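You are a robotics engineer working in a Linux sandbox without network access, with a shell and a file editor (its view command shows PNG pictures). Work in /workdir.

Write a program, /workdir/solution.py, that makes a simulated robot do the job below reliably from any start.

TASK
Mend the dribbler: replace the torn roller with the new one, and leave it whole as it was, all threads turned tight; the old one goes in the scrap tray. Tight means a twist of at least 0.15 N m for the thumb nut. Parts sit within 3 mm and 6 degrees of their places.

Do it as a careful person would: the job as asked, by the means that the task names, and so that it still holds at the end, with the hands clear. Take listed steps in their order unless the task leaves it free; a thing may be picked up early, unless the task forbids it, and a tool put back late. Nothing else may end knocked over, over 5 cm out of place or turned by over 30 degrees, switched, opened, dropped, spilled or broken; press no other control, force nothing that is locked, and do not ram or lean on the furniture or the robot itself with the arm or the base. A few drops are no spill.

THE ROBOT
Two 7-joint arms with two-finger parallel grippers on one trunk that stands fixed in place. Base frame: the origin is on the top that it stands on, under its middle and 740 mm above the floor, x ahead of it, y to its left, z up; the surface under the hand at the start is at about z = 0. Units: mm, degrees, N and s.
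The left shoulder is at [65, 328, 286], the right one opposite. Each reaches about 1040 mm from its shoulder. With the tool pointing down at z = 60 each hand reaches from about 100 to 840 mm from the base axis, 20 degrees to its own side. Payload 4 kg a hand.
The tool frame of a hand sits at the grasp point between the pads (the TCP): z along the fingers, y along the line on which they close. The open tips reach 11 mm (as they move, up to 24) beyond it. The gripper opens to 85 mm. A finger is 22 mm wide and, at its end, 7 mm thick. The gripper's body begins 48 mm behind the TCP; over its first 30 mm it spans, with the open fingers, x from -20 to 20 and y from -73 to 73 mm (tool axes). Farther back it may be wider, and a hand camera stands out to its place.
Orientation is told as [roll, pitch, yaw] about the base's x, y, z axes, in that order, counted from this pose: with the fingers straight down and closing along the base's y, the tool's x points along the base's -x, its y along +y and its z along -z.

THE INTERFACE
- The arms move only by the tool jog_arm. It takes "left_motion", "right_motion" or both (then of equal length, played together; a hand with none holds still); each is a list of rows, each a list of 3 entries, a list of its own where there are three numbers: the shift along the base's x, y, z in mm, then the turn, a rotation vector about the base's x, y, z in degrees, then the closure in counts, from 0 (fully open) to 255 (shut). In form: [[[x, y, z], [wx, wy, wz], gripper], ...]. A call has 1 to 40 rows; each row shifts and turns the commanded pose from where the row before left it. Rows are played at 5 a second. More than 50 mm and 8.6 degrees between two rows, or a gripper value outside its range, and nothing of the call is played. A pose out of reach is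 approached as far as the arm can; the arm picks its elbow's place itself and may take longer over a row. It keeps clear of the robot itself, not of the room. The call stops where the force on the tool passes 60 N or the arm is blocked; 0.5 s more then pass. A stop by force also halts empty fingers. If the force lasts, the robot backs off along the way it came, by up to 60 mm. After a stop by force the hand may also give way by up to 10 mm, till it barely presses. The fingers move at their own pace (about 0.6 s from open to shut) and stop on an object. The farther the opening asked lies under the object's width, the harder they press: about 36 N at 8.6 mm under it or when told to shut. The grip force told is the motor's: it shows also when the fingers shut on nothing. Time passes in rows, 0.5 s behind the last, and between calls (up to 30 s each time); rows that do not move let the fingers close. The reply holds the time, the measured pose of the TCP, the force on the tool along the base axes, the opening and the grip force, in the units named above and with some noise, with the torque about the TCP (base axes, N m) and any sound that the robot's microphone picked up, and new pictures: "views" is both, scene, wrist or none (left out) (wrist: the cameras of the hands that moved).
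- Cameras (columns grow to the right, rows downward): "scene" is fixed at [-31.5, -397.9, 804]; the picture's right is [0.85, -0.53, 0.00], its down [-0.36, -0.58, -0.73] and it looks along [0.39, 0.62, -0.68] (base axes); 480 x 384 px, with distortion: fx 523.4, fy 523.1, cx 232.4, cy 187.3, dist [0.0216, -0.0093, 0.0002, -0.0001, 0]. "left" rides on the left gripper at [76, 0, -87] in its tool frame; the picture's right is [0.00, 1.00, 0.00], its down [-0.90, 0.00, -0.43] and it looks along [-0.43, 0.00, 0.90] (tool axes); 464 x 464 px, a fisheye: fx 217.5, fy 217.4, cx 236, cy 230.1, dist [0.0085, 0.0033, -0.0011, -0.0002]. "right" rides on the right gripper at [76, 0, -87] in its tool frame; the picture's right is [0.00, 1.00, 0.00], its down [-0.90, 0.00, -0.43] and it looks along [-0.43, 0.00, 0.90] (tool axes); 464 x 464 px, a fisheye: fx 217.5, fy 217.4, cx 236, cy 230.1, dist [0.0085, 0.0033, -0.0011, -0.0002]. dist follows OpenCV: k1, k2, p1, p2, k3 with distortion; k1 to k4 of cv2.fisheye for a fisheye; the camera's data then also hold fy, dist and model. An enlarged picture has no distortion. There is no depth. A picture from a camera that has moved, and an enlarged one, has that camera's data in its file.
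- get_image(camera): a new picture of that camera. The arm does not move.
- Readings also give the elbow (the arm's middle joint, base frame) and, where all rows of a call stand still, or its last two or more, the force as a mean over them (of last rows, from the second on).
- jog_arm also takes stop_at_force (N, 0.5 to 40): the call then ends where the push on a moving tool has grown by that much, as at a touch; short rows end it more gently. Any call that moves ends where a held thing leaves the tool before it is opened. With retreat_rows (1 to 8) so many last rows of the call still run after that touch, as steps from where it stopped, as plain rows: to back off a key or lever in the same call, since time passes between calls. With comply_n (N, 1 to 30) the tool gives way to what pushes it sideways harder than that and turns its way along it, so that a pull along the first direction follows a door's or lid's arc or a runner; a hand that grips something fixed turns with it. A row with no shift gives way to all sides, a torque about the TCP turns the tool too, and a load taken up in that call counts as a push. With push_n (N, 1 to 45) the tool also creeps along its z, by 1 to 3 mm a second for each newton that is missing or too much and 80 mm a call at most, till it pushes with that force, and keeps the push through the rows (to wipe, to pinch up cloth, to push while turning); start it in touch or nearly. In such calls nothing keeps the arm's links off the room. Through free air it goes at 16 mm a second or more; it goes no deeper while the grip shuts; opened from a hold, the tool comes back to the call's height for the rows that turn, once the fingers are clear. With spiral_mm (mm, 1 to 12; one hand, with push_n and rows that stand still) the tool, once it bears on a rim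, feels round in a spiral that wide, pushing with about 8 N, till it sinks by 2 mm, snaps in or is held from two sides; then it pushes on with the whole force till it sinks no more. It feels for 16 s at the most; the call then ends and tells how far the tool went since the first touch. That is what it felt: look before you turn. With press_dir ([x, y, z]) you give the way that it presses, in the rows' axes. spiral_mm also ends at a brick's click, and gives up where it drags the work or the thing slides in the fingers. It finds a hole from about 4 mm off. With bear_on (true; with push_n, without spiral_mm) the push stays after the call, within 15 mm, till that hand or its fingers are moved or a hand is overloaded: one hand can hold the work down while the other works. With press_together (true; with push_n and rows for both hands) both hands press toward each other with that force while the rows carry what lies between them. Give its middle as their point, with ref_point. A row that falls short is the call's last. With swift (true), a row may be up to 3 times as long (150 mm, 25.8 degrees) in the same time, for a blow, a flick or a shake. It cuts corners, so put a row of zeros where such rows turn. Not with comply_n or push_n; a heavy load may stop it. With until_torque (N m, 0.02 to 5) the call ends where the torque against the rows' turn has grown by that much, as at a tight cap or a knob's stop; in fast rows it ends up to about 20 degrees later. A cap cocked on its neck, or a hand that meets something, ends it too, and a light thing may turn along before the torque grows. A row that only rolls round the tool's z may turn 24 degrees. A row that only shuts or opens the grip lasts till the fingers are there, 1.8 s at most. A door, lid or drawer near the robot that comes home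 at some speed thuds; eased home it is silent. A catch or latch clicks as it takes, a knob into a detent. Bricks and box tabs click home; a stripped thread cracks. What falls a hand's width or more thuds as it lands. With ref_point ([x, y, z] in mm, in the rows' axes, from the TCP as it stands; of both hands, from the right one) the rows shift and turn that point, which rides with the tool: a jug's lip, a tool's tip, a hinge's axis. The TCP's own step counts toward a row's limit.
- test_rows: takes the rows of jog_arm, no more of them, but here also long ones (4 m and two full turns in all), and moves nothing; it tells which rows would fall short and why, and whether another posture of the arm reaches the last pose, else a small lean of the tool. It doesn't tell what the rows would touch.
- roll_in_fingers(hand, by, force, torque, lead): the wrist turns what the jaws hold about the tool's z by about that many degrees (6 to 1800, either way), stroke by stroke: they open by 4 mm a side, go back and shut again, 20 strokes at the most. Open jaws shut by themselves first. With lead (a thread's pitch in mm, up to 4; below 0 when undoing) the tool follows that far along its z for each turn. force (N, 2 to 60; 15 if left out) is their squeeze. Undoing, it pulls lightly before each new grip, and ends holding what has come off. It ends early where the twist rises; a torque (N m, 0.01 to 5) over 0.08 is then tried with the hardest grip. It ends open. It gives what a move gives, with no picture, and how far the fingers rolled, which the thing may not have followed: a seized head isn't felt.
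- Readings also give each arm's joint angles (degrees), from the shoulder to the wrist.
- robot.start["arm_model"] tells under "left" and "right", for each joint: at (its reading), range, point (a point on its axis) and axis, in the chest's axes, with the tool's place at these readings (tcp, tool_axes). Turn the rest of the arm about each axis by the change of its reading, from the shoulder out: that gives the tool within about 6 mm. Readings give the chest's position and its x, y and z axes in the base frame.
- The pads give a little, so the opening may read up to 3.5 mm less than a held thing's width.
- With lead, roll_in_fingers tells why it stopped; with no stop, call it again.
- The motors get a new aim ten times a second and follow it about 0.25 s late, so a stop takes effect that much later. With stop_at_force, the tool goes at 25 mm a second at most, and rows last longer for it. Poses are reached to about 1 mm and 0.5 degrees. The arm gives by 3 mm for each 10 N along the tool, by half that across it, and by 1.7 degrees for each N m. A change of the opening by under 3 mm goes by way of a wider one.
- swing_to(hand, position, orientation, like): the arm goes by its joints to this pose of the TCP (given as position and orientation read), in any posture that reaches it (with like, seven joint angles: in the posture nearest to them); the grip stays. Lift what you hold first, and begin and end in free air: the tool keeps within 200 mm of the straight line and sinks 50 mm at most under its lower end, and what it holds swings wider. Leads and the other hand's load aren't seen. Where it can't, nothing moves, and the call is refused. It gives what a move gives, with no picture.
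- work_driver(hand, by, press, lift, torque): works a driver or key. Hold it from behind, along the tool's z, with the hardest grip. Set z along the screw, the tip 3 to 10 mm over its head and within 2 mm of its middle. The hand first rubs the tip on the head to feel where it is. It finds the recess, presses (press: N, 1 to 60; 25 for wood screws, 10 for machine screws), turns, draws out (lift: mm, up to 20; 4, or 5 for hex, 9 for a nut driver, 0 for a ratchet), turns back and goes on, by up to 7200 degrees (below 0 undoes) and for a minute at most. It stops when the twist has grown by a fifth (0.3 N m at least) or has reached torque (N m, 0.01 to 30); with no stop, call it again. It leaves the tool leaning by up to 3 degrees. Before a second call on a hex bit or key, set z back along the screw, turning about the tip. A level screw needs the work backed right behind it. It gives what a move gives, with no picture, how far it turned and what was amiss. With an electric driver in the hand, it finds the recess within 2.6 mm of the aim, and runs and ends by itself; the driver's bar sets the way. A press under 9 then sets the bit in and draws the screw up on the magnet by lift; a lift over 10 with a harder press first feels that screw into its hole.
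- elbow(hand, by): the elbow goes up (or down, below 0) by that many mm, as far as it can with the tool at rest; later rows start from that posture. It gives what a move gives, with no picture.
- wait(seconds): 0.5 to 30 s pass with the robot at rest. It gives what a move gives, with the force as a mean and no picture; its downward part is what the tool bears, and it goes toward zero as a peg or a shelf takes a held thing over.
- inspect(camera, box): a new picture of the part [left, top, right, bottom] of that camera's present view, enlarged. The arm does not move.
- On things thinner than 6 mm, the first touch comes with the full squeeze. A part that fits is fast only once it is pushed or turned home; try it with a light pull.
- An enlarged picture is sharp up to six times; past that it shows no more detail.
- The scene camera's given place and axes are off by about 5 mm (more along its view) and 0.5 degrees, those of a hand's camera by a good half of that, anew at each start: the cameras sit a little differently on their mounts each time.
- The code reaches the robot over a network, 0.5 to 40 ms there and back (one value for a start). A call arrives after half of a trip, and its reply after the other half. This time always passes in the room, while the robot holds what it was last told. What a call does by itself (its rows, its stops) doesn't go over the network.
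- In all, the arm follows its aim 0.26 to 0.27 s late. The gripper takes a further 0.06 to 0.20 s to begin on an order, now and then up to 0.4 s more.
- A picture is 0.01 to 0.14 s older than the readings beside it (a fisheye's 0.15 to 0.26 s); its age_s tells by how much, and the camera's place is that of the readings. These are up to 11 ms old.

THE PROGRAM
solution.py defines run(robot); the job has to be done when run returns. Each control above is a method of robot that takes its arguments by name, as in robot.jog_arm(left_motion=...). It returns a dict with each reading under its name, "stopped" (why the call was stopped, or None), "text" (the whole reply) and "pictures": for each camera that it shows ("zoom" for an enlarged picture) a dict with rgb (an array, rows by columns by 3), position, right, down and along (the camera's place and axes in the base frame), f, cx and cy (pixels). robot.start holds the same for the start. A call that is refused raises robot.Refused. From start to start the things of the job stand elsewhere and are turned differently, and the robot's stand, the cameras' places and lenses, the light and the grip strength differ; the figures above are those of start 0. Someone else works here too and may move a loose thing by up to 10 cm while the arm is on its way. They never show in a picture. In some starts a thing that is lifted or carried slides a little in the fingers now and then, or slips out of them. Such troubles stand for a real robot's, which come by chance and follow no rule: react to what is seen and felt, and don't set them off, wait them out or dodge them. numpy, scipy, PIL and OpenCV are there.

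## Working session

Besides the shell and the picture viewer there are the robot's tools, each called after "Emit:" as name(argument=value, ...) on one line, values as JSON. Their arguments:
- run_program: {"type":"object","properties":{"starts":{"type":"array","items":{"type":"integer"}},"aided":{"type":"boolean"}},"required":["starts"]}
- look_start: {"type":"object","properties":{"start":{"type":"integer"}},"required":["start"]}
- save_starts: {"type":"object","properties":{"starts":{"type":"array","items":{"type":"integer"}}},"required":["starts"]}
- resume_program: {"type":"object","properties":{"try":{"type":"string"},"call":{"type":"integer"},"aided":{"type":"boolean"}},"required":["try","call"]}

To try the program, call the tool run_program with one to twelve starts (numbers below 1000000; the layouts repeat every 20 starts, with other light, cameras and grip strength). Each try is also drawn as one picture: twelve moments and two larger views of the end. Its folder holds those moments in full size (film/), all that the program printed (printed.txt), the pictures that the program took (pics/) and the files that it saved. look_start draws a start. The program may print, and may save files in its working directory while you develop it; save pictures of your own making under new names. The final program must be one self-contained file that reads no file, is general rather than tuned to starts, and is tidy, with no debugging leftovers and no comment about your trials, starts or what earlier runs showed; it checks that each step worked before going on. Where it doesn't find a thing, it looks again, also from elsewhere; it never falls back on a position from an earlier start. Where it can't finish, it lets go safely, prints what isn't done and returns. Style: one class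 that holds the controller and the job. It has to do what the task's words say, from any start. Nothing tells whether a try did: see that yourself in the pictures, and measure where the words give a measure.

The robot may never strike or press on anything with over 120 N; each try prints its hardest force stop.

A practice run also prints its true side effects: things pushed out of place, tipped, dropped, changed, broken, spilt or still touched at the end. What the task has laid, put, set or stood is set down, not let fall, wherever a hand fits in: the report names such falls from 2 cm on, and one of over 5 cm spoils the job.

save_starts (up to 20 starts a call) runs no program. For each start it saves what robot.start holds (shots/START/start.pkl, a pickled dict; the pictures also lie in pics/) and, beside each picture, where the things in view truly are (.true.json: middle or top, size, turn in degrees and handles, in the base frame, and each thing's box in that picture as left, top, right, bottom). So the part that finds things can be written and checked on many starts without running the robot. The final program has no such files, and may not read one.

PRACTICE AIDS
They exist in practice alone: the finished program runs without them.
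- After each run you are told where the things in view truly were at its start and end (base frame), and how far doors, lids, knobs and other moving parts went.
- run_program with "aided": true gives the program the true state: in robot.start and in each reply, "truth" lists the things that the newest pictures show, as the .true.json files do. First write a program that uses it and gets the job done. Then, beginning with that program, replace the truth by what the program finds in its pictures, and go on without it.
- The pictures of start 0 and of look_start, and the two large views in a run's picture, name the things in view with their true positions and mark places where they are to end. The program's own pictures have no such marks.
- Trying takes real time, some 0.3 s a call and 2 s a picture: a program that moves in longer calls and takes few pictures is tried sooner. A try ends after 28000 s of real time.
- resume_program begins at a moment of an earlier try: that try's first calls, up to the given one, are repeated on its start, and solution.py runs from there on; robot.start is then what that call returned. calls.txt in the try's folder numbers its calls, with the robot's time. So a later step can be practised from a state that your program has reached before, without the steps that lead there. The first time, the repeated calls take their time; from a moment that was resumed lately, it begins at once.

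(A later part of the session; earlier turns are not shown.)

```bash
cd /workdir && sed -n 830,1180p main.py
```

```text
    def choose(self, plans):
        """Of plans that each begin with a cost and a tool pose, the cheapest that the arm can carry out."""
        plans = sorted(plans, key=lambda plan: plan[0])[:200]
        costs = np.array([plan[0] for plan in plans], float)
        for _ in range(8):
            best = plans[costs.argmin()]
            if self.can_visit(best[1]):
                return best
            costs += [30 * likeness(plan[1], best[1]) ** .5 for plan in plans]
        return plans[0]

    def safe_height(self, start, end):
        """How high the tool must be on a straight way between two poses to pass over all that stands there."""
        way = end[:2, 3] - start[:2, 3]
        share = np.clip((GRID[..., :2] - start[:2, 3]) @ way / max(way @ way, 1e-6), 0, 1)
        distance = norm(GRID[..., :2] - start[:2, 3] - share[..., None] * way, axis=-1)
        heights = self.heights()
        return max(heights[distance < 75].max() + 48, heights[distance < 110].max() - 40)

    def travel(self, goal, opening=None, step=45.):
        """Goes to the goal over whatever stands between. The goal is raised if it is lower than is safe."""
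        safe = self.safe_height(self.aim, goal)
        if self.aim[2, 3] < safe - 4:
            self.move(righted(level(z=safe - self.aim[2, 3]) @ self.aim), 25)
        self.opening = opening or self.opening
        self.glide(level(z=max(safe - goal[2, 3], 0)) @ goal, step)

    def carry(self, goal):
        """Takes the load to over the goal, all the way as low as is safe, so that it has not far to fall."""
        way = self.roomy_way_to(goal, 18)
        heights = ndimage.maximum_filter(np.maximum(self.heights(), 26), 7) + 10 + self.slack
        body = np.vstack([hand_points(self.load.width), apply(self.held, solid(self.load.bounds))])
        swept = np.array([apply(level(z=-pose[2, 3]) @ pose, body) for pose in way])
        lowest = ndimage.maximum_filter1d((heights[cells(swept)] - swept[..., 2]).max(1), 3)
        lowest[0] = max(lowest[0], self.aim[2, 3])
        steps = np.arange(len(way))
        profile = (lowest - 22 * abs(steps - steps[:, None])).max(1)
        way = [level(z=z - pose[2, 3]) @ pose for z, pose in zip(profile, way)]
        self.follow(self.way_to(way[0], 15) + way)

    def stand_aside(self):
        high = level(z=400 - self.aim[2, 3]) @ self.aim
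        if not self.stretch(high):
            self.move(high)
        self.travel(self.upright(self.aside[self.hand][:3, 3], np.clip(self.wrist(), -140, 140)), step=25)

    def change_to(self, hand):
        if hand != self.hand:
            self.stand_aside()
            self.use(hand)

    def unflip_wrist(self):
        """Swings the wrist back if it has come to bend the other way, which leaves it no room to roll."""
        if self.reading('joint angles')[5] * self.robot.start[f'{self.hand}_joint angles'][5] < 0:
            self.stand_aside()
            *arm, twist, bend, roll = self.reading('joint angles')
            self.reply = self.robot.swing_to(
                hand=self.hand, position=self.reading('position'), orientation=self.reading('orientation'),
                like=[*arm, wrap(twist + 180), -bend, wrap(roll + 180)])
            self.aim = self.tool()

    # ------------------------------------------------------------ looking

    def camera(self, picture):
        tint = table_tint(self.robot.start['pictures'][self.hand])
        return camera(picture, self.tool() @ self.mounts[self.hand], tint)

    def look(self):
        return self.camera(self.robot.get_image(camera=self.hand)['pictures'][self.hand])

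    def look_close(self, points):
        """An enlarged picture of these points, taken with the arm at rest, with the fingers masked."""
        self.play([self.row()] * 2)
        whole = self.camera(self.robot.start['pictures'][self.hand])
        px = project(whole, points)
        half = np.clip(np.ptp(px, axis=0).max() / 2 + 14, 45, 150)
        middle = np.clip((px.min(0) + px.max(0)) / 2, half, whole.rgb.shape[0] - half)
        area = [int(v) for v in (*(middle - half), *(middle + half))]
        cam = self.camera(self.robot.inspect(camera=self.hand, box=area)['pictures']['zoom'])
        cam.hidden = np.zeros(cam.rgb.shape[:2], np.uint8)
        for side in (-1, 1):
            finger = finger_points(self.reading('gripper_width') - 1, side, 45)
            fill_hull(cam.hidden, project(cam, apply(self.tool(), finger)))
        return cam

    def note(self, view):
        """Notes what the view shows to stand on the table."""
        self.view = view
        clutter = np.where(view.bare, 0., np.where(wooden(view.c), 12., 32.))
        clutter[shadow(view, apply(self.dribbler, np.vstack([PLATE, box(-25, 25, -58, 58, 0, 72)])))] = 0
        self.clutter[view.seen] = ndimage.median_filter(clutter, 3)[view.seen]
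        return view

    def survey(self, x=40, y=-50, yaw=0):
        """Looks at the table from high over a place in the dribbler's frame."""
        stand = self.dribbler @ level(x, y, 330, yaw) @ DOWN
        self.travel(self.upright(stand[:3, 3], np.clip(self.wrist(stand), -160, 160)), None if self.load else WIDE)
        view = self.note(from_above(self.look(), laden=bool(self.load)))
        if not self.load and (yaw == 0 or self.leaflet is None):
            self.leaflet = spot_leaflet(view, self.dribbler) or self.leaflet
        return view

    def search(self, spot):
        """Surveys the table from one place after another till spot(view) gives something."""
        for stand in ((40, -50, 0), (40, -190, 0), (-30, -50, 180), (-50, 60, 0), (0, -120, -90)):
            found = spot(self.survey(*stand))
            if found is not None:
                return found
        return None

    def look_round(self, spot):
        """Looks four ways from where the hand is, till spot(view) gives something."""
        for wrist in np.copysign(1, self.wrist()) * np.array([135, 45, -45, -135]):
            self.glide(self.upright(self.aim[:3, 3], wrist))
            found = spot(from_above(self.look()))
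            if found is not None:
                return found
        return None

    def inland(self):
        """How far each cell lies inside what is known to be table; beyond that there may be walls."""
        known = [GRID[self.clutter == 0]] + [apply(self.shoulder(hand), ring(130, 0)) for hand in self.mounts]
        if self.leaflet:
            known.append(apply(self.leaflet.pose, box(0, LEAFLET_DEPTH - 40, *self.leaflet.span, 0, 0)))
        return ndimage.distance_transform_edt(footprint(np.vstack(known))) * CELL

    def heights(self):
        """How high things stand on each cell of the table."""
        heights = self.clutter.copy()
        for block in BODY + COVER * self.covered:
            covered = footprint(apply(self.dribbler, block))
            heights[covered] = np.maximum(heights[covered], block[:, 2].max())
        if self.leaflet:
            x, y, _ = np.moveaxis(apply(inv(self.leaflet.pose), GRID), -1, 0)
            under = (x > -3) & (x < LEAFLET_DEPTH) & (y > self.leaflet.span[0]) & (y < self.leaflet.span[1])
            heights[under] = np.minimum((x[under] + 3) * LEAFLET_SLOPE, 268)
        return heights

    def spot_part(self, view, item, near):
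        """Where the view shows such a part, if it lay on the table; of several, the one nearest to `near`."""
        inland = self.inland()
        found = [pose for pose in sightings(view, item) if inland[cells(pose[:3, 3])] > 40
                 and min(gap(pose, self.shoulder(hand)) for hand in self.mounts) > 170]
        for stud in self.studs:
            if item is NUT and stud.has_nut:
                taken = shadow(view, apply(stud.seat, NUT.bounds))
                found = [pose for pose in found if not taken[cells(pose[:3, 3])]]
        doubts = [sum(gap(pose, lead) < 25 for lead in self.false_leads) for pose in found]
        ranked = [(gap(pose, near) + 200 * doubt, pose) for pose, doubt in zip(found, doubts) if doubt < 3]
        return min(ranked, key=lambda entry: entry[0])[1] if ranked else None

    def find(self, item, near):
        """Roughly where a loose part lies. If it is not round the dribbler, both hands look farther afield."""
        def spot(view):
            return self.spot_part(self.note(view), item, near)

        rough = self.search(spot)
        for hand in (self.worker, self.helper):
            if rough is None:
                self.change_to(hand)
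                self.stand_aside()
                rough = self.look_round(spot)
        self.change_to(self.worker)
        return required(rough, item.name)

    def look_down_on(self, item, rough):
        """Spots a part again from as nearly over it as the hand can safely get."""
        reach = away(self.shoulder())
        score = np.where((self.inland() > 150) & (reach > 270) & (reach < 560), -away(rough), -np.inf)
        self.travel(self.upright(peak(score) + 300 * UP, 0), WIDE)
        again = self.spot_part(self.note(from_above(self.look())), item, rough)
        if again is None or gap(again, rough) > 130:
            raise LookupError(f'the {item.name} is not where it seemed to be')
        return again

    def locate(self, item, guesses, over):
        """Looks at a part from two sides, ending at the tool pose `over`, and gives its exact pose."""
        beside = min((over @ level(y=side) for side in (55, -55)),
                     key=lambda pose: max(self.safe_height(pose, pose), 120) + gap(pose, self.dribbler) / 10)
        cams, fits = [], []
        for pose in (beside, over):
            self.travel(pose, item.opening)
            if self.aim[2, 3] > pose[2, 3] + 20:
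                self.travel(pose)
            cams.append(self.look_close(np.vstack([apply(guess, item.bounds) for guess in guesses])))
        for guess in guesses:
            fits.append(fit_part(cams, item, guess))
            if fits[-1][1] > .85:
                break
        pose, quality = max(fits, key=lambda found: found[1])
        if quality < .55:
            raise LookupError(f'the {item.name} is not where it was')
        return pose

    def doubt_load(self):
        self.slack = .8 * np.ptp(self.load.bounds, axis=0).max()

    def measure_load(self):
        """Finds anew how the part lies in the fingers, and lays it aside if that cannot be told."""
        tool, item = self.tool(), self.load
        cam = self.look_close(apply(tool @ self.held, item.bounds))
        pose, quality = best_fit([cam], tool @ self.held, item.outlines, [3, .4, 3, .1, 3, .4], tool[:3, :3])
        if quality > .4:
            self.held, self.slack = inv(tool) @ pose, 0.
        else:
            self.doubt_load()
        if self.slack or not self.lies_square():
            self.park()
            raise LookupError(f'the {item.name} did not lie as it should in the fingers')

    # ------------------------------------------------------------ taking and putting down

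    def plan_grasp(self, item, pose, seat):
        """The tool pose and opening that take the part most squarely, with room for the hand."""
        self.clutter[shadow(self.view, apply(pose, item.bounds))] = 0
        crowded = crowding(np.where(self.inland() > 0, self.heights(), 500))
        plans = []
        for opening in (item.opening, item.opening - 6):
            hand = hand_points(opening)
            for cost, grasp in grasps(item, pose):
                cost += crowded(apply(grasp, hand)) + self.strain(grasp) + (item.opening - opening) / 4
                cost += sum(12 * likeness(grasp, failed) for failed in self.failed_grasps)
                if seat is not None and grasp[:3, 2] @ pose[:3, 2] < -.8:
                    cost += self.strain(seat @ inv(pose) @ grasp)
                plans.append((cost, grasp, opening))
        return self.choose(plans)[1:]

    def take(self, item, pose, grasp):
        """Comes down round a part from over it, shuts the fingers on it and lifts it."""
        opening = self.opening
        self.feel_to(grasp, 5, 4)
        arrived = (abs(apply(inv(grasp), self.tool()[:3, 3])) < [6, 4, 4]).all()
        if arrived:
            self.set_fingers(SHUT)
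        if arrived and self.grips_width(item):
            self.load, self.held = item, inv(self.tool()) @ pose
            self.held[1, 3] = 0
            if item in (NEW_ROLLER, TORN_ROLLER):
                self.held = unrolled(self.held, -UP)
            if not self.feel_to(level(z=25) @ self.aim, 5, 15):
                return
        self.set_fingers(opening)
        self.move(self.aim @ level(z=-30))
        raise LookupError(f'the fingers did not get the {item.name}')

    def pick_up(self, item, rough, seat=None):
        """Locates a part that was spotted and takes it, with a last look just before the hand comes down."""
        self.false_leads.append(rough)
        if gap(rough, frame(self.view.eye)) > 280:
            rough = self.look_down_on(item, rough)
        self.clutter[shadow(self.view, apply(rough, item.bounds * 1.15))] = 0
        grasp, opening = self.plan_grasp(item, rough, seat)
        if not self.inland()[cells(apply(grasp, hand_points(opening)))].all():
            raise LookupError(f'the {item.name} lies too near the edge of the table')
        self.failed_grasps.append(grasp)
        pose = self.locate(item, guesses_from(self.view.eye, item, rough), level(z=80) @ grasp)
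        self.false_leads.pop()
        if item is BRIDGE and pose[2, 2] < -abs(pose[2, 0]):
            item = UPTURNED_BRIDGE
        first = self.failed_grasps.pop()
        grasp, opening = self.plan_grasp(item, pose, seat)
        self.failed_grasps += [first, grasp]
        self.travel(grasp @ level(z=-70), opening)
        self.move(grasp @ level(z=-42))
        cam = self.look_close(apply(pose, item.bounds))
        still, quality = fit_pose([cam], pose, item.outlines, [4, 4, .01, .01, .01, 3])
        if quality < .45 or gap(still, pose) > 4:
            raise LookupError(f'the {item.name} has moved')
        self.take(item, pose, grasp)
        self.failed_grasps.clear()

    def fetch(self, item, near, seat=None):
        """Finds a loose part and picks it up. The other hand brings it back if it has strayed out of reach."""
        rough = self.find(item, near)
        if self.stretch(self.plan_grasp(item, rough, seat)[0]) > 4 or gap(rough, self.aside[self.helper]) < 180:
            self.change_to(self.helper)
            self.pick_up(item, rough)
            self.park()
            raise LookupError(f'the {item.name} had strayed out of reach')
        self.pick_up(item, rough, seat)

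    def lies_square(self):
        """Whether the load lies in the fingers so that it can be seated."""
        return self.held[2, 2] < -np.cos(np.radians(8)) and abs(self.held[0, 3]) < 11

    def hold(self, item, seat):
        """Gets a part squarely into the fingers, if need be by laying it down and taking it anew."""
        for _ in range(4):
            if not self.load:
                self.fetch(item, seat, None if item is NUT else seat)
            if self.lies_square():
                return
            self.park()
        raise LookupError(f'the {item.name} cannot be taken squarely')

    def laying_pose(self):
        """The tool pose that lays the load down at the origin, as nearly upright as the hand can lean."""
        tool = inv(self.held)
        if self.load is UPTURNED_BRIDGE:
            tool = pitched(132) @ tool
        else:
            lean = wrap(np.degrees(np.arctan2(tool[2, 0], -tool[2, 2])) - 90) + 90
            tool = frame(axes=turn((np.clip(lean, *LEANS) - lean) * tool[:3, 1])) @ tool
        body = np.vstack([hand_points(self.load.width), apply(self.held, self.load.bounds)])
        return level(0, 0, -apply(tool, body)[:, 2].min(), heading(self.aim) - heading(tool)) @ tool

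    def free_place(self):
        """The tool pose that lays the load on bare table near the dribbler, with room for it and for the hand."""
        item, heights = self.load, self.heights()
        clear = ndimage.distance_transform_edt(ndimage.binary_closing(heights == 0)) * CELL
        open_air = ndimage.distance_transform_edt(heights < 80) * CELL
        cost = away(self.aim) / 40 + np.maximum(item.room - clear, 0) / 4 + np.maximum(135 - open_air, 0) / 10
        for pose, distance in ((self.dribbler, 220), (self.shoulder(self.worker), 600)):
            cost += np.maximum(away(pose) - distance, 0) / 15
        keep_off = [(self.shoulder(self.worker), 290), (level(), 190), (self.aside[self.helper], 260)]
        for pose, distance in keep_off + [(place, 60) for place in self.bad_places]:
            cost += np.maximum(distance + 50 - away(pose), 0) / 40 + np.maximum(distance - away(pose), 0) / 4
        roomy = clear[::5, ::5] > .7 * item.room
        if not roomy.any():
            raise LookupError('there is no free place on the table')
        places = GRID[::5, ::5][roomy]
        crossed = heights[cells(np.linspace(self.aim[:3, 3], places, 24))] > 0
        cost = cost[::5, ::5][roomy] + crossed.mean(0) * away(self.aim)[::5, ::5][roomy] / 20
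        flat, crowded, hand = self.laying_pose(), crowding(heights), hand_points(item.opening)
        goals = [(cost[k], level(*places[k], yaw) @ flat) for k in np.argsort(cost)[:80] for yaw in range(0, 360, 45)]

        def awkwardness(goal):
            near_helper = max(250 - gap(goal @ level(z=-WRIST), self.shoulder(self.helper)), 0)
            return crowded(apply(goal, hand)) + 2 * self.strain(goal) + near_helper / 20
        return self.choose([(cost + awkwardness(goal), goal) for cost, goal in goals])[1]

    def lay(self, goal):
        """Lowers the load till it rests, with the tool at about the goal, and lets go."""
        item = self.load
        self.move(level(z=18 + self.slack) @ goal, 20)
        if not self.feel_to(level(z=-10) @ goal, 2.5) or self.aim[2, 3] > goal[2, 3] + 15 + self.slack:
            self.doubt_load()
            raise LookupError(f'the {item.name} did not come to rest where it should')
        self.clutter[footprint(apply(self.aim @ self.held, item.bounds))] = 32
        self.set_fingers(item.opening)
        self.move(self.aim @ level(z=-45), 15)

    def look_past_load(self, points):
        """An enlarged picture of these points, with the load masked too."""
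        cam = self.look_close(points)
        fill_hull(cam.hidden, project(cam, apply(self.tool() @ self.held, self.load.bounds * 1.1)))
        return cam

    def park(self):
        """Lays the load on the bare table."""
```

```bash
cd /workdir && sed -n 1180,1510p main.py
```

```text
        """Lays the load on the bare table."""
        item = self.load
        for _ in range(5):
            goal = self.free_place()
            try:
                self.carry(goal)
                ground = np.vstack([ring(share * item.room, 0) for share in (.3, .5)]) + goal[:3, 3] * [1, 1, 0]
                cam = self.look_past_load(ground)
                shown = ground[visible(cam, project(cam, ground)[None])[0]]
                if len(shown) == 0 or not_table(colours(cam, shown)).mean() < .25:
                    return self.lay(goal)
            except LookupError:
                if not self.load:
                    raise
            self.bad_places.append(goal)
        raise RuntimeError(f'the {item.name} cannot be put down')

    def clear_away(self, item):
        """Lays a loose part on the table, unless it has already come to lie clear of the dribbler."""
        if not self.load:
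            rough = self.find(item, self.dribbler)
            if not footprint(apply(self.dribbler, box(-90, 80, -115, 115, 0, 0)))[cells(rough[:3, 3])]:
                return
            self.pick_up(item, rough)
        self.park()

    def persist(self, step, *arguments):
        """Does a step, and begins it anew if a part turns out not to be where it should."""
        for _ in range(10):
            try:
                if self.worker and not self.load:
                    self.change_to(self.worker)
                    self.unflip_wrist()
                return step(*arguments)
            except LookupError as trouble:
                print(f'Trying again: {trouble}.')
        raise RuntimeError('the step failed every time')

    # ------------------------------------------------------------ getting ready

    def get_ready(self):
        views = []
        for hand in ('left', 'right'):
            self.use(hand)
            views.append(from_above(self.look()))
        seen = [pose for pose in map(spot_dribbler, views) if pose is not None]
        self.dribbler = seen[-1] if seen else self.seek_dribbler()
        for view in views:
            self.note(view)
        self.aside = {hand: self.waiting_place(hand) for hand in self.mounts}
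        right_reaches = gap(self.dribbler, self.shoulder('right')) < 620
        self.worker, self.helper = ('right', 'left') if right_reaches else ('left', 'right')
        self.use(self.helper)

    def seek_dribbler(self):
        """Looks all round with each hand, from higher up."""
        for hand in ('right', 'left'):
            self.use(hand)
            self.move(level(z=400 - self.aim[2, 3]) @ self.aim)
            pose = self.look_round(spot_dribbler)
            if pose is not None:
                return pose
        raise RuntimeError('the dribbler is not to be seen')

    def waiting_place(self, hand):
        """A place for a hand that is high and away from the work, but well over the table."""
        reach = away(self.shoulder(hand))
        score = np.minimum(self.inland(), 160) * 2 + np.minimum(away(self.dribbler), 360) - reach / 10
        return frame(peak(np.where((reach > 215) & (reach < 450) & (GRID[..., 0] >= 230), score, -np.inf)) + 400 * UP)

    def calibrate(self):
        """Finds the dribbler's exact pose and the camera's on the hand from views all round."""
        self.dribbler = required(self.search(spot_dribbler), 'dribbler')
        cams, sense = [], 1 if self.wrist() > 0 else -1
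        for wrist, x, y, z in ((135, 40, -50, 175), (135, 30, 45, 125), (45, 30, -45, 150),
                               (-45, 30, 45, 130), (-45, 40, -50, 175), (-135, 30, 45, 150)):
            self.travel(self.upright(self.dribbler[:3, 3], sense * wrist) @ DOWN @ level(x, y, z) @ DOWN)
            cams.append(self.look_close(apply(self.dribbler, np.vstack([PLATE, *STUDS]))))

        def scene(x):
            pose, slip = self.dribbler @ level(x[0], x[1], 0, x[2]), nudged(np.eye(4), x[3:])
            moved = [SimpleNamespace(**{**vars(cam), 'pose': cam.pose @ slip}) for cam in cams]
            return [(cam, *item) for cam in moved
                    for item in ((pose, PLATE_OUTLINE), (pose @ BRIDGE_SEAT, BRIDGE_OUTLINE))]

        x, quality = fit(scene, [8, 8, 5, 3, 3, 3, .5, .5, .5])
        if quality < .5:
            raise LookupError('the dribbler does not look as it should')
        self.dribbler = self.dribbler @ level(x[0], x[1], 0, x[2])
        self.mounts[self.hand] = self.mounts[self.hand] @ nudged(np.eye(4), x[3:])
        for stud, seat in zip(self.studs, NUT_SEATS):
            stud.seat = self.dribbler @ seat

    # ------------------------------------------------------------ the thumb nuts

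    def straddle(self, stud, rise):
        """Puts the open fingers round a nut that is this high over its seat, with the wrist in the middle."""
        self.travel(self.upright(stud.seat[:3, 3] + 65 * UP, 0), NUT_OPENING)
        if self.feel_to(self.upright(stud.seat[:3, 3] + (rise + NUT.hold + 7) * UP, 0), 5, 4):
            self.move(level(z=30) @ self.aim)
            raise LookupError('something is in the way of the fingers at a thumb nut')

    def regrip(self, stud, rise, wrist):
        """Lets go of a nut on its stud, rolls the wrist to this angle and takes the nut again."""
        self.opening = NUT_OPENING
        over = self.upright(stud.seat[:3, 3] + (rise + NUT.hold + 7) * UP, self.wrist())
        rows = [self.row()] * 2 + self.rows_along(self.way_to(over)) + self.rolling(wrist - self.wrist())
        if self.play(rows + [self.row(-7 * UP)]) or not self.settle():
            raise LookupError('the fingers met something at a thumb nut')
        self.set_fingers(SHUT)
        stud.has_nut = self.grips_width(NUT)
        if not stud.has_nut:
            self.set_fingers(NUT_OPENING)
            raise LookupError('the thumb nut is not on its stud')

    def comes_off(self):
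        """Pulls lightly at the nut in the fingers, and tells whether it follows."""
        before = self.tool()[2, 3]
        self.play([self.row(5 * UP)] + [self.row()] * 3)
        follows = self.tool()[2, 3] - before > 3 and self.reading('mean force')[2] > -3
        self.play([self.row(-5 * UP)])
        return follows

    def unscrew(self, stud):
        """Ends with the nut off its thread, in the fingers."""
        self.straddle(stud, 0)
        for stroke in range(24):
            rise = min(stroke * STROKE_RISE, THREAD_RISE)
            self.regrip(stud, rise, -SWING)
            self.play(self.rolling(2 * SWING) + [self.row(STROKE_RISE * UP)])
            if rise > THREAD_RISE - 1.5 and self.comes_off() and self.grips_width(NUT):
                self.load, self.held, stud.has_nut = NUT, DOWN @ level(z=-NUT.hold), False
                return
        raise RuntimeError('a thumb nut does not come off')

    def take_nut_off(self, stud):
        if stud.has_nut:
            self.survey()
            self.unscrew(stud)
        self.clear_away(NUT)

    def put_nut_on(self, stud):
        """Lowers a nut over the stud, down to where the thread begins."""
        self.hold(NUT, stud.seat)
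        self.measure_load()
        start = stud.seat[:3, 3] + THREAD_RISE * UP
        axes = self.upright(start, np.clip(self.wrist(), -SWING, SWING))[:3, :3]
        goal = frame(start - axes @ self.held[:3, 3], axes)
        self.carry(goal)
        self.move(level(z=14) @ goal, 15)
        self.feel_to(level(z=-4) @ goal)
        if self.aim[2, 3] > goal[2, 3] + 4.5:
            self.play([self.row()] * 5, push_n=8, spiral_mm=4)
        if not -3.5 < self.aim[2, 3] - goal[2, 3] < 4.5:
            self.park()
            raise LookupError('the thumb nut did not go over the stud')
        self.set_fingers(NUT_OPENING)
        stud.has_nut = True

    def start_thread(self, stud):
        """Turns a nut that lies on its stud till it holds against a pull."""
        self.straddle(stud, THREAD_RISE)
        for _ in range(5):
            self.regrip(stud, THREAD_RISE, SWING)
            self.play([self.row(-2 * UP)] + self.rolling(-2 * SWING), until_torque=.15)
            if not self.comes_off():
                return
        self.set_fingers(NUT_OPENING)
        stud.has_nut = False
        raise LookupError('the thread does not take the thumb nut')

    def bears_twist(self, stud):
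        """Turns the nut on in small steps, and tells whether it stands firm against the full twist."""
        self.regrip(stud, 0, 40)
        twists = [0.]
        for _ in range(26):
            self.play(self.rolling(-3) + [self.row()])
            twists.append(self.reading('moment')[2])
            if np.mean(twists[-2:]) > TIGHT:
                return True
        return np.convolve(twists, np.ones(3) / 3).max() > .19

    def nut_is_down(self, stud):
        """Lets go of a nut and feels for its top with the shut fingers."""
        top = frame(apply(stud.seat, [0, 0, NUT.bounds[:, 2].max() + TIP]), self.aim[:3, :3])
        self.set_fingers(NUT_OPENING)
        self.move(level(z=10) @ top, 15)
        self.set_fingers(SHUT)
        touched = self.feel_to(level(z=-4) @ top)
        rise = self.aim[2, 3] - top[2, 3]
        self.move(level(z=25) @ top, 15)
        return touched and rise < 2

    def screw_on(self, stud):
        if not stud.has_nut:
            self.put_nut_on(stud)
        self.start_thread(stud)
        for stroke in range(1, 20):
            self.regrip(stud, max(THREAD_RISE - stroke * STROKE_RISE, 0), SWING)
            rows = [self.row(-STROKE_RISE * UP)] + self.rolling(-2 * SWING)
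            if self.play(rows, until_torque=.15) and self.bears_twist(stud):
                break
        else:
            raise RuntimeError('a thumb nut does not get tight')
        if not self.nut_is_down(stud):
            self.unscrew(stud)
            raise LookupError('the thumb nut jammed on its thread')

    # ------------------------------------------------------------ the bridge and the rollers

    def take_bridge_off(self):
        self.clear_away(BRIDGE)
        self.covered = False

    def take_torn_roller(self):
        """Takes it from its seat or, if the fingers find nothing there, from wherever it lies."""
        pose = self.dribbler @ ROLLER_SEAT
        grasp = min((pose @ level(z=TORN_ROLLER.hold, yaw=yaw) @ DOWN for yaw in (0, 180)), key=self.strain)
        self.travel(level(z=45) @ grasp, TORN_ROLLER.opening)
        try:
            self.take(TORN_ROLLER, pose, grasp)
        except LookupError:
            self.fetch(TORN_ROLLER, self.dribbler)

    def scrap_torn_roller(self):
        tray = required(self.search(spot_tray), 'scrap tray')
        on_rim = any(reaches_over_rim(pose, tray) for pose in sightings(self.view, TORN_ROLLER))
        if self.load:
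            self.measure_load()
        elif self.roller_out and not on_rim and not is_empty(self.view.cam, tray):
            return
        else:
            self.take_torn_roller()
            self.roller_out = True
        goal = min((tray @ level(z=13, yaw=yaw) @ inv(self.held) for yaw in (0, 180)), key=self.strain)
        self.carry(goal)
        cam = self.look_past_load(apply(tray, TRAY))
        exact, quality = fit_pose([cam], tray, [TRAY_OUTLINE], [10, 10, .01, .01, .01, 8])
        if quality < .4:
            raise LookupError('the scrap tray has moved')
        self.lay(exact @ inv(tray) @ goal)
        if is_empty(self.look_close(apply(exact, TRAY)), exact):
            raise LookupError('the torn roller is not in the scrap tray')

    def bring_over(self, seat, height):
        """Carries the load to this height over its seat, and gives the tool pose that seats it."""
        self.carry(seat @ inv(self.held))
        self.measure_load()
        goal = seat @ inv(self.held)
        self.move(level(z=height) @ goal, 15)
        return goal

    def check_seated(self, item, seat):
        self.move(level(z=30) @ self.aim, 15)
        error = inv(seat) @ self.locate(item, [seat], level(z=25) @ self.aim)
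        if norm(error[:3, 3]) > 4.5 or norm(turn_vector(error[:3, :3])) > 4:
            raise LookupError(f'the {item.name} does not sit right')

    def seat_new_roller(self):
        seat = self.dribbler @ ROLLER_SEAT
        self.hold(NEW_ROLLER, seat)
        goal = self.bring_over(seat, 15)
        self.feel_to(level(z=-2.5) @ goal)
        for swing in (1.5, 3):
            if self.aim[2, 3] < goal[2, 3] + 3:
                break
            along = seat[:3, 0] * swing / 8
            wiggle = [self.row(along)] * 8 + [self.row(-along)] * 16 + [self.row(along)] * 8
            self.play([self.row()] * 3 + wiggle, push_n=3)
            self.feel_to(level(z=-2.5) @ goal)
        if self.aim[2, 3] > goal[2, 3] + 3:
            self.park()
            raise LookupError('the new roller did not go into its seat')
        self.set_fingers(NEW_ROLLER.opening)
        self.check_seated(NEW_ROLLER, seat)

    def seat_bridge(self):
        seat = self.dribbler @ BRIDGE_SEAT
        self.hold(BRIDGE, seat)
        goal = self.bring_over(seat, 28)
        self.feel_to(level(z=-3) @ goal, 2, 4)
        if self.aim[2, 3] > goal[2, 3] + 3:
            self.play([self.row()] * 5, push_n=8, spiral_mm=4)
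        if self.aim[2, 3] > goal[2, 3] + 3:
            self.park()
            raise LookupError('the bridge did not go over the studs')
        self.set_fingers(BRIDGE.opening)
        self.check_seated(BRIDGE, seat)
        self.covered = True

    # ------------------------------------------------------------ the job

    def let_go(self):
        """Lays down what the hand still holds, and takes the hand clear."""
        try:
            if self.load:
                self.park()
            self.set_fingers(max(self.opening, NUT_OPENING))
            self.move(level(z=np.clip(250 - self.aim[2, 3], 0, 130)) @ self.aim)
        except (LookupError, RuntimeError, self.robot.Refused) as trouble:
            print(f'The hand could not be taken clear: {trouble}.')

    def mend(self):
        steps = [
            ('find the dribbler', self.get_ready),
            ('measure where it stands', self.calibrate),
            ('take the first nut off', self.take_nut_off, self.studs[0]),
            ('take the second nut off', self.take_nut_off, self.studs[1]),
            ('take the bridge off', self.take_bridge_off),
            ('put the torn roller in the scrap tray', self.scrap_torn_roller),
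            ('seat the new roller', self.seat_new_roller),
            ('put the bridge back', self.seat_bridge),
            ('screw the first nut tight', self.screw_on, self.studs[0]),
            ('screw the second nut tight', self.screw_on, self.studs[1]),
        ]
        for done, (_, *step) in enumerate(steps):
            try:
                self.persist(*step)
            except Exception as trouble:
                print(f'Stopped: {trouble}. Not done: {"; ".join(name for name, *_ in steps[done:])}.')
                break
        else:
            print('The dribbler is mended.')
        self.let_go()


def run(robot):
    DribblerMender(robot).mend()
```

```bash
cd /workdir && cat dev.py build.sh tw5.py ed.py; ls
```

```text
# ======================= DEV HARNESS =======================
import pickle, time, traceback
np.set_printoptions(precision=2, suppress=True, linewidth=200)
_LOG = open('log.txt', 'w')
_S = SimpleNamespace(n=0, truth=[], m=None, depth=0, pics=[], clock=0)
def log(*a):
    _print(' ' * _S.depth, *a, file=_LOG); _LOG.flush()
_print = print
def print(*a):
    _print(f'[{_S.n} t={_S.clock:.0f}]', *a); log('!!', *a)
def P(p):
    if isinstance(p, np.ndarray) and p.shape == (4, 4):
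        q = p @ DOWN if p[2, 2] < 0 else p
        return f'{p[:3, 3]} {Rotation.from_matrix(q[:3, :3]).as_euler("xyz", degrees=True)}'
    if isinstance(p, np.ndarray) and p.size > 20: return '[..]'
    if hasattr(p, 'name'): return p.name
    if isinstance(p, tuple): return ' '.join(map(P, p))
    if isinstance(p, (SimpleNamespace, list)) or callable(p): return '.'
    return str(p)
class Proxy:
    def __init__(s, r): s.r = r; s.start = r.start; s.Refused = r.Refused
    def __getattr__(s, name):
        def f(**k):
            r = getattr(s.r, name)(**k); _S.n += 1; m = _S.m; h = m.hand
            if r.get('truth'): _S.truth = r['truth']
            if h + '_position' in r:
                _S.clock = r['clock']
                rows = k.get(h + '_motion', [])
                o = {a: b for a, b in k.items() if 'motion' not in a}
                log(f'#{_S.n} {r["clock"]:.0f} {len(rows)}r', o or '', r[h + '_position'], r[h + '_orientation'], 'F', r.get(h + '_mean force', r[h + '_contact_force']), 'M', r[h + '_moment'], 'w', r[h + '_gripper_width'], 'j7', r[h + '_joint angles'][6], 'ez', round(r[h + '_elbow'][2]), (r['stopped'] or '')[:110])
                extra = [l for l in r['text'].split('\n') if l and not l.startswith(('left_', 'right_', 'chest', 'clock')) and 'truth' not in l[:10]]
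                extra = [l for l in extra if any(w in l.lower() for w in ('sound', 'thud', 'click', 'crack', 'hear', 'spiral', 'sank', 'short', 'reach'))]
                if extra: log('   >>', ' | '.join(extra)[:300])
            else:
                log(f'#{_S.n}', name, k)
            return r
        return f
def truth(*names):
    for t in _S.truth:
        if any(n in t['name'] for n in names): log('   TRUTH', t['name'], t.get('centre'), t.get('yaw'), t.get('tilt'))
def _wrap(name, after=None):
    f = getattr(DribblerMender, name)
    def g(self, *a, **k):
        log('>', name, *map(P, a)); _S.depth += 1
        try:
            r = f(self, *a, **k)
            if r is not None and name not in ('survey',): log('=', P(r))
            if after: after(self, r, *a)
            return r
        finally: _S.depth -= 1
    setattr(DribblerMender, name, g)
def _keep(name):
    f = getattr(DribblerMender, name)
    def g(self, *a):
        cam = f(self, *a)
        _S.pics.append((_S.n, {k: v for k, v in vars(cam).items() if k != 'rgb'} | {'hidden': None if cam.hidden is None else np.packbits(cam.hidden)},
                        dict(tool=self.tool(), held=self.held, load=self.load and self.load.name, dribbler=self.dribbler, truth=_S.truth, mount=self.mounts[self.hand])))
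        pickle.dump(_S.pics, open('pics.pkl', 'wb'))
        return cam
    setattr(DribblerMender, name, g)
_keep('look'); _keep('look_close')
_fit = fit
def fit(scene, spread, reaches=(24, 12, 6, 3)):
    x, q = _fit(scene, spread, reaches); log('   fit', x, round(q, 2)); return x, q
for _n in ('stand_aside', 'survey', 'plan_grasp', 'take', 'fetch', 'find', 'pick_up', 'carry', 'change_to', 'look_down_on', 'look_round', 'lay', 'park', 'unscrew', 'put_nut_on', 'bears_twist', 'screw_on', 'straddle', 'start_thread', 'nut_is_down', 'free_place', 'scrap_torn_roller', 'bring_over', 'check_seated', 'seat_new_roller', 'seat_bridge', 'spot_part', 'let_go'):
    if hasattr(DribblerMender, _n): _wrap(_n)
_wrap('calibrate', lambda m, r: (log('dribbler', P(m.dribbler), 'mount', m.mounts[m.hand][:3, 3]), truth('bridge')))
_wrap('locate', lambda m, r, item, *a: truth(item.name))
_wrap('measure_load', lambda m, r: (log('held', P(m.held), 'world', P(m.tool() @ m.held)), truth(m.load.name)))
def run(robot):
    m = _S.m = DribblerMender(Proxy(robot))
    if 'TWEAK' in globals(): TWEAK(m)
    try:
        m.mend()
    except Exception:
        print(traceback.format_exc())
    print('end')
#!/bin/sh
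cat main.py dev.py $1 > solution.py

# many drops per start
def drop_on_carry(m, goal, at):
    proxy = m.robot
    real = Proxy.__getattr__(proxy, 'jog_arm')
    def jog(**k):
        del proxy.jog_arm
        rows = k[m.hand + '_motion']
        moving = [i for i, r in enumerate(rows) if norm(r[0]) > .3] or [0]
        n = moving[int(at * len(moving))]
        wide = int((85 - m.load.width - 14) * 3)
        rows = rows[:n] + [[r[0], r[1], wide] for r in (rows + [m.row()] * 3)[n:n + 2]] + [[[0, 0, 0], [0, 0, 0], wide]] * 2 + [[[0, 0, 20], [0, 0, 0], wide]]
        log('INJECTED drop of', m.load.name, 'row', n, 'of', len(k[m.hand + '_motion']))
        r = real(**{m.hand + '_motion': rows[:40]})
        r = real(**{m.hand + '_motion': [[[0, 0, 0], [0, 0, 0], 255]]})
        return dict(r, stopped='the held thing left the tool')
    proxy.jog_arm = jog
    try:
        m.carry(goal)
    except LookupError:
        pass
def series(m, rng, item, seat, count, target=None):
    for k in range(count):
        try:
            m.measure_load()
            outward = rng.random() < .5 or item is TORN_ROLLER
            axes = m.upright(seat[:3, 3], np.clip(m.wrist(), -120, 120))[:3, :3]
            at_seat = frame(seat[:3, 3] - axes @ m.held[:3, 3], axes) if item is NUT else seat @ inv(m.held)
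            if outward:
                m.carry(at_seat)
                drop_on_carry(m, m.free_place() if target is None else target(), rng.random() ** 1.5 * (.6 if target else 1))
            else:
                drop_on_carry(m, at_seat, rng.random() ** .6)
        except LookupError as e:
            print('(harness:', e, ')')
        n0, tries = _S.n, []
        def again():
            tries.append(1)
            m.hold(item, seat) if item is not TORN_ROLLER else (m.load or m.fetch(item, m.dribbler), m.measure_load())
        try:
            m.persist(again)
            print('OK', item.name, 'calls', n0, _S.n, 'tries', len(tries))
        except RuntimeError as e:
            print('FAILED', item.name, 'calls', n0, _S.n, e)
            truth(item.name)
            m.false_leads.clear(); m.failed_grasps.clear()
            return False
    return True
_say = print
def print(*a):
    (log if str(a[0]).startswith('Trying') else _say)(*(('!!',) + a if str(a[0]).startswith('Trying') else a))
def run(robot):
    m = _S.m = DribblerMender(Proxy(robot))
    rng = np.random.default_rng(int(robot.start['pictures']['right']['rgb'].astype(int).sum()) + SEED)
    try:
        m.persist(m.get_ready); m.persist(m.calibrate)
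        for stud in m.studs:
            m.persist(m.take_nut_off, stud) if stud is m.studs[0] else (m.survey(), m.unscrew(stud))
        series(m, rng, NUT, m.studs[1].seat, COUNTS[0]) and m.persist(m.clear_away, NUT)
        seat = m.dribbler @ BRIDGE_SEAT
        m.persist(m.hold, BRIDGE, seat); m.persist(m.clear_away, BRIDGE); m.covered = False
        if COUNTS[1]:
            m.persist(m.hold, BRIDGE, seat)
            series(m, rng, BRIDGE, seat, COUNTS[1]) and m.persist(m.clear_away, BRIDGE)
        seat = m.dribbler @ ROLLER_SEAT
        tray = m.search(spot_tray)
        m.persist(m.take_torn_roller); m.roller_out = True
        series(m, rng, TORN_ROLLER, seat, COUNTS[2], lambda: min((tray @ level(z=13, yaw=yaw) @ inv(m.held) for yaw in (0, 180)), key=m.strain)) and m.persist(m.scrap_torn_roller)
        if COUNTS[3]:
            m.persist(m.hold, NEW_ROLLER, seat)
            series(m, rng, NEW_ROLLER, seat, COUNTS[3]) and m.persist(m.seat_new_roller)
    except Exception:
        print(traceback.format_exc()[-600:])
    m.let_go()
SEED, COUNTS = 0, (4, 2, 3, 2)
def edit(*pairs, f='/workdir/main.py'):
    s = open(f).read()
    for a, b in zip(pairs[::2], pairs[1::2]):
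        assert s.count(a) == 1, (s.count(a), a)
        s = s.replace(a, b)
    open(f, 'w').write(s)
R.pkl
bad.pkl
base.py
build.sh
dev.py
e1.py
e10.py
e11.py
e12.py
e13.py
e14.py
e2.py
e3.py
e4.py
e5.py
e6.py
e7.py
e8.py
e9.py
ed.py
ld.py
m.png
main.py
main_v1.py
main_v2.py
main_v3.py
main_v4.py
mk1.py
mont.py
mounts.pkl
ov.py
pics
runs
set1.pkl
shots
solution.py
st1.py
start0
t1.py
t10.py
t11.py
t12.py
t13.py
t14.py
t15.py
t16.py
t17.py
t18.py
t19.py
t2.py
t20.py
t21.py
t22.py
t23.py
t24.py
t25.py
t26.py
t27.py
t28.py
t29.py
t3.py
t30.py
t4.py
t5.py
t6.py
t7.py
t8.py
t9.py
tr.py
tw1.py
tw2.py
tw3.py
tw4.py
tw5.py
v1.py
vis0.py
```

```bash
cd /workdir && ls runs | tail -30; grep -v ' fit \[' runs/024_start2/log.txt | tail -60 | cut -c1-260
```

```text
019_start6
019_start8
019_start9
020_start0
020_start1
020_start10
020_start12
020_start16
020_start17
020_start18
020_start2
020_start3
020_start4
020_start7
020_start9
021_start16
022_start12
023_start10
024_start0
024_start1
024_start10
024_start11
024_start12
024_start13
024_start16
024_start17
024_start2
024_start4
024_start5
024_start6
   = [423.88  -6.92  27.74] [-16.   0. 135.] 26
  > pick_up torn roller [411.42  13.14   9.  ] [  0.   0. 135.] None
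   > plan_grasp torn roller [411.42  13.14   9.  ] [  0.   0. 135.] None
    #814 test_rows {'right_motion': [[[-5.867835939110876, 17.28901561165185, -19.723545537985274], [1.2553264931378085, 1.931517736017895, 23.814073800912098], 0], [[-5.867835939110876, 17.28901561165182, -19.723545537985217], [0.36843333378477416, 2.27395300
    #815 test_rows {'right_motion': [[[-16.064567573201202, 49.54651077486449, -55.57884923230068], [-2.244110835746686, -3.3664897767991055, 22.472958526913466], 0], [[-16.06456757320126, 49.5465107748645, -55.57884923230071], [-0.786219448411759, -3.96877132
    = [423.88  -6.92  27.74] [-16.   0. 135.] 26
   > locate torn roller . [423.88  -6.92 107.74] [-16.   0. 135.]
    #816 1377 13r  [386.5, -45.4, 115.5] [-16.1, 0.0, 134.8] F [0.0, -0.7, 0.4] M [0.03, -0.02, 0.01] w 32.6 j7 -56.5 ez 668 
    #817 1378 0r {'hand': 'right', 'by': 300} [386.4, -44.6, 115.5] [-16.1, -0.1, 134.8] F [0.7, 0.8, -0.4] M [-0.01, -0.04, 0.05] w 32.6 j7 -56.5 ez 669 
       >> right hand out of reach, approached as far as the arm can: row 1
    #818 1379 0r {'hand': 'right', 'by': 300} [386.4, -44.6, 115.6] [-16.1, -0.1, 134.8] F [-0.2, -0.3, 0.8] M [-0.02, -0.02, 0.0] w 32.6 j7 -56.5 ez 669 
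       >> right hand out of reach, approached as far as the arm can: row 1
    #819 1380 2r  [386.4, -44.7, 93.3] [-16.1, -0.1, 134.8] F [-1.0, -0.2, 0.3] M [0.01, 0.01, 0.01] w 32.6 j7 -50.2 ez 662 
    #820 1381 0r {'hand': 'right', 'by': 300} [386.4, -44.6, 93.4] [-16.1, -0.1, 134.8] F [-0.1, 0.2, -0.7] M [0.01, 0.0, 0.0] w 32.6 j7 -50.2 ez 662 
       >> right hand out of reach, approached as far as the arm can: row 1
    #821 1382 2r  [386.4, -44.6, 93.4] [-16.1, -0.1, 134.8] F [-0.28, 0.04, -0.15] M [-0.03, 0.02, 0.01] w 32.6 j7 -50.2 ez 662 
    #822 inspect {'camera': 'right', 'box': [93, 142, 285, 334]}
    #823 1383 4r  [386.6, -44.9, 150.9] [-16.1, -0.1, 134.8] F [0.9, -0.1, -0.2] M [0.0, 0.0, 0.05] w 32.6 j7 -53.8 ez 678 
    #824 1385 0r {'hand': 'right', 'by': 300} [386.7, -44.0, 150.7] [-16.1, -0.1, 134.8] F [-0.3, 0.3, -0.3] M [-0.03, 0.01, 0.02] w 32.6 j7 -65.6 ez 683 
       >> right hand out of reach, approached as far as the arm can: row 1
    #825 1386 3r  [423.6, -7.8, 150.4] [-16.0, -0.1, 134.8] F [0.7, -1.2, 0.0] M [-0.02, 0.0, 0.02] w 32.6 j7 -60.0 ez 660 
    #826 1387 0r {'hand': 'right', 'by': 300} [423.8, -8.2, 150.7] [-16.1, -0.1, 134.8] F [-0.2, -0.3, -1.2] M [0.02, 0.01, -0.02] w 32.6 j7 -70.7 ez 666 
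       >> right hand out of reach, approached as far as the arm can: row 1
    #827 1388 2r  [423.9, -7.2, 150.6] [-16.1, -0.1, 134.8] F [0.0, 0.0, 0.2] M [0.0, 0.0, -0.03] w 32.6 j7 -70.7 ez 666 
    #828 1389 2r  [423.9, -7.2, 150.7] [-16.1, -0.1, 134.8] F [-0.31, -0.24, -0.06] M [0.01, 0.04, 0.0] w 32.6 j7 -70.7 ez 666 
    #829 inspect {'camera': 'right', 'box': [201, 137, 359, 295]}
    = [420.91  15.3   22.95] [  0.     4.23 128.68]
       TRUTH torn roller [321.0, -111.0, 47.0] -45.0 19
   > plan_grasp torn roller [420.91  15.3   22.95] [  0.     4.23 128.68] None
    #830 test_rows {'right_motion': [[[0.506261682925242, 0.00512813065418527, -3.7103471025620536], [-4.244945617007324, 3.5596136638053006, 22.857947235702273], 159], [[0.506261682925242, 0.00512813065418527, -3.7103471025620536], [-5.29551000484852, 1.62724
    = [427.77  -6.94  42.13] [ 26.    -4.23 -51.32] 26
   #831 1399 24r  [401.3, -22.7, 151.3] [26.3, -4.4, -51.4] F [0.2, 0.0, 0.0] M [0.0, -0.02, -0.04] w 26.2 j7 80.4 ez 681 
   #832 1400 0r {'hand': 'right', 'by': 300} [401.3, -22.8, 151.0] [26.2, -4.3, -51.5] F [0.1, -0.3, -0.9] M [0.05, -0.02, -0.01] w 26.2 j7 80.4 ez 681 
      >> right hand out of reach, approached as far as the arm can: row 1
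   #833 1401 4r  [412.5, -17.1, 79.5] [26.2, -4.3, -51.4] F [-0.3, -0.2, 0.1] M [-0.01, -0.01, 0.02] w 26.2 j7 79.8 ez 645 
   #834 1402 2r  [412.6, -17.0, 79.9] [26.2, -4.3, -51.4] F [0.37, -0.03, 0.06] M [0.0, 0.0, 0.0] w 26.2 j7 79.8 ez 645 
   #835 inspect {'camera': 'right', 'box': [151, 114, 324, 288]}
 !! Trying again: the torn roller has moved.
 > change_to right
 > stand_aside
  #836 1405 11r  [412.6, -16.1, 399.7] [26.2, -4.3, -51.4] F [-0.3, 0.5, 0.5] M [0.0, 0.01, 0.0] w 26.2 j7 89.1 ez 705 
  #837 1410 20r  [265.8, -457.2, 400.5] [-0.1, 0.0, -131.5] F [-0.4, 0.6, 0.0] M [-0.02, 0.0, 0.03] w 26.2 j7 51.4 ez 679 
  #838 1411 0r {'hand': 'right', 'by': 300} [265.6, -457.4, 400.4] [-0.1, 0.0, -131.9] F [0.3, 0.0, 0.5] M [0.04, 0.0, -0.03] w 26.2 j7 63.8 ez 692 
     >> right hand out of reach, approached as far as the arm can: row 1
 !! elf.reading('orientation'),
        ^^^^^^^^^^^^^^^^^^^^^^^^^^^^^^^^^^^^^^^^^^^^^^^^^^^^^^^^^^^^^^^^^^^^^^^^^^^^^^^^^^^^^^^^^^^
        like=[*arm, wrap(twist + 180), -bend, wrap(roll + 180)])
        ^^^^^^^^^^^^^^^^^^^^^^^^^^^^^^^^^^^^^^^^^^^^^^^^^^^^^^^^
  File "solution.py", line 1488, in f
    r = getattr(s.r, name)(**k); _S.n += 1; m = _S.m; h = m.hand
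           ~~~~~~~~~~~~^^
Refused: it found no way there; nothing moved

 > let_go
  #839 1412 1r  [265.6, -457.4, 400.4] [-0.1, 0.0, -131.9] F [0.06, -0.1, -0.04] M [0.02, 0.06, -0.05] w 31.4 j7 63.7 ez 692 
  #840 1413 2r  [265.6, -457.4, 400.4] [-0.1, 0.0, -131.9] F [-0.4, 0.13, 0.11] M [0.02, -0.02, 0.01] w 31.4 j7 63.7 ez 692 
```

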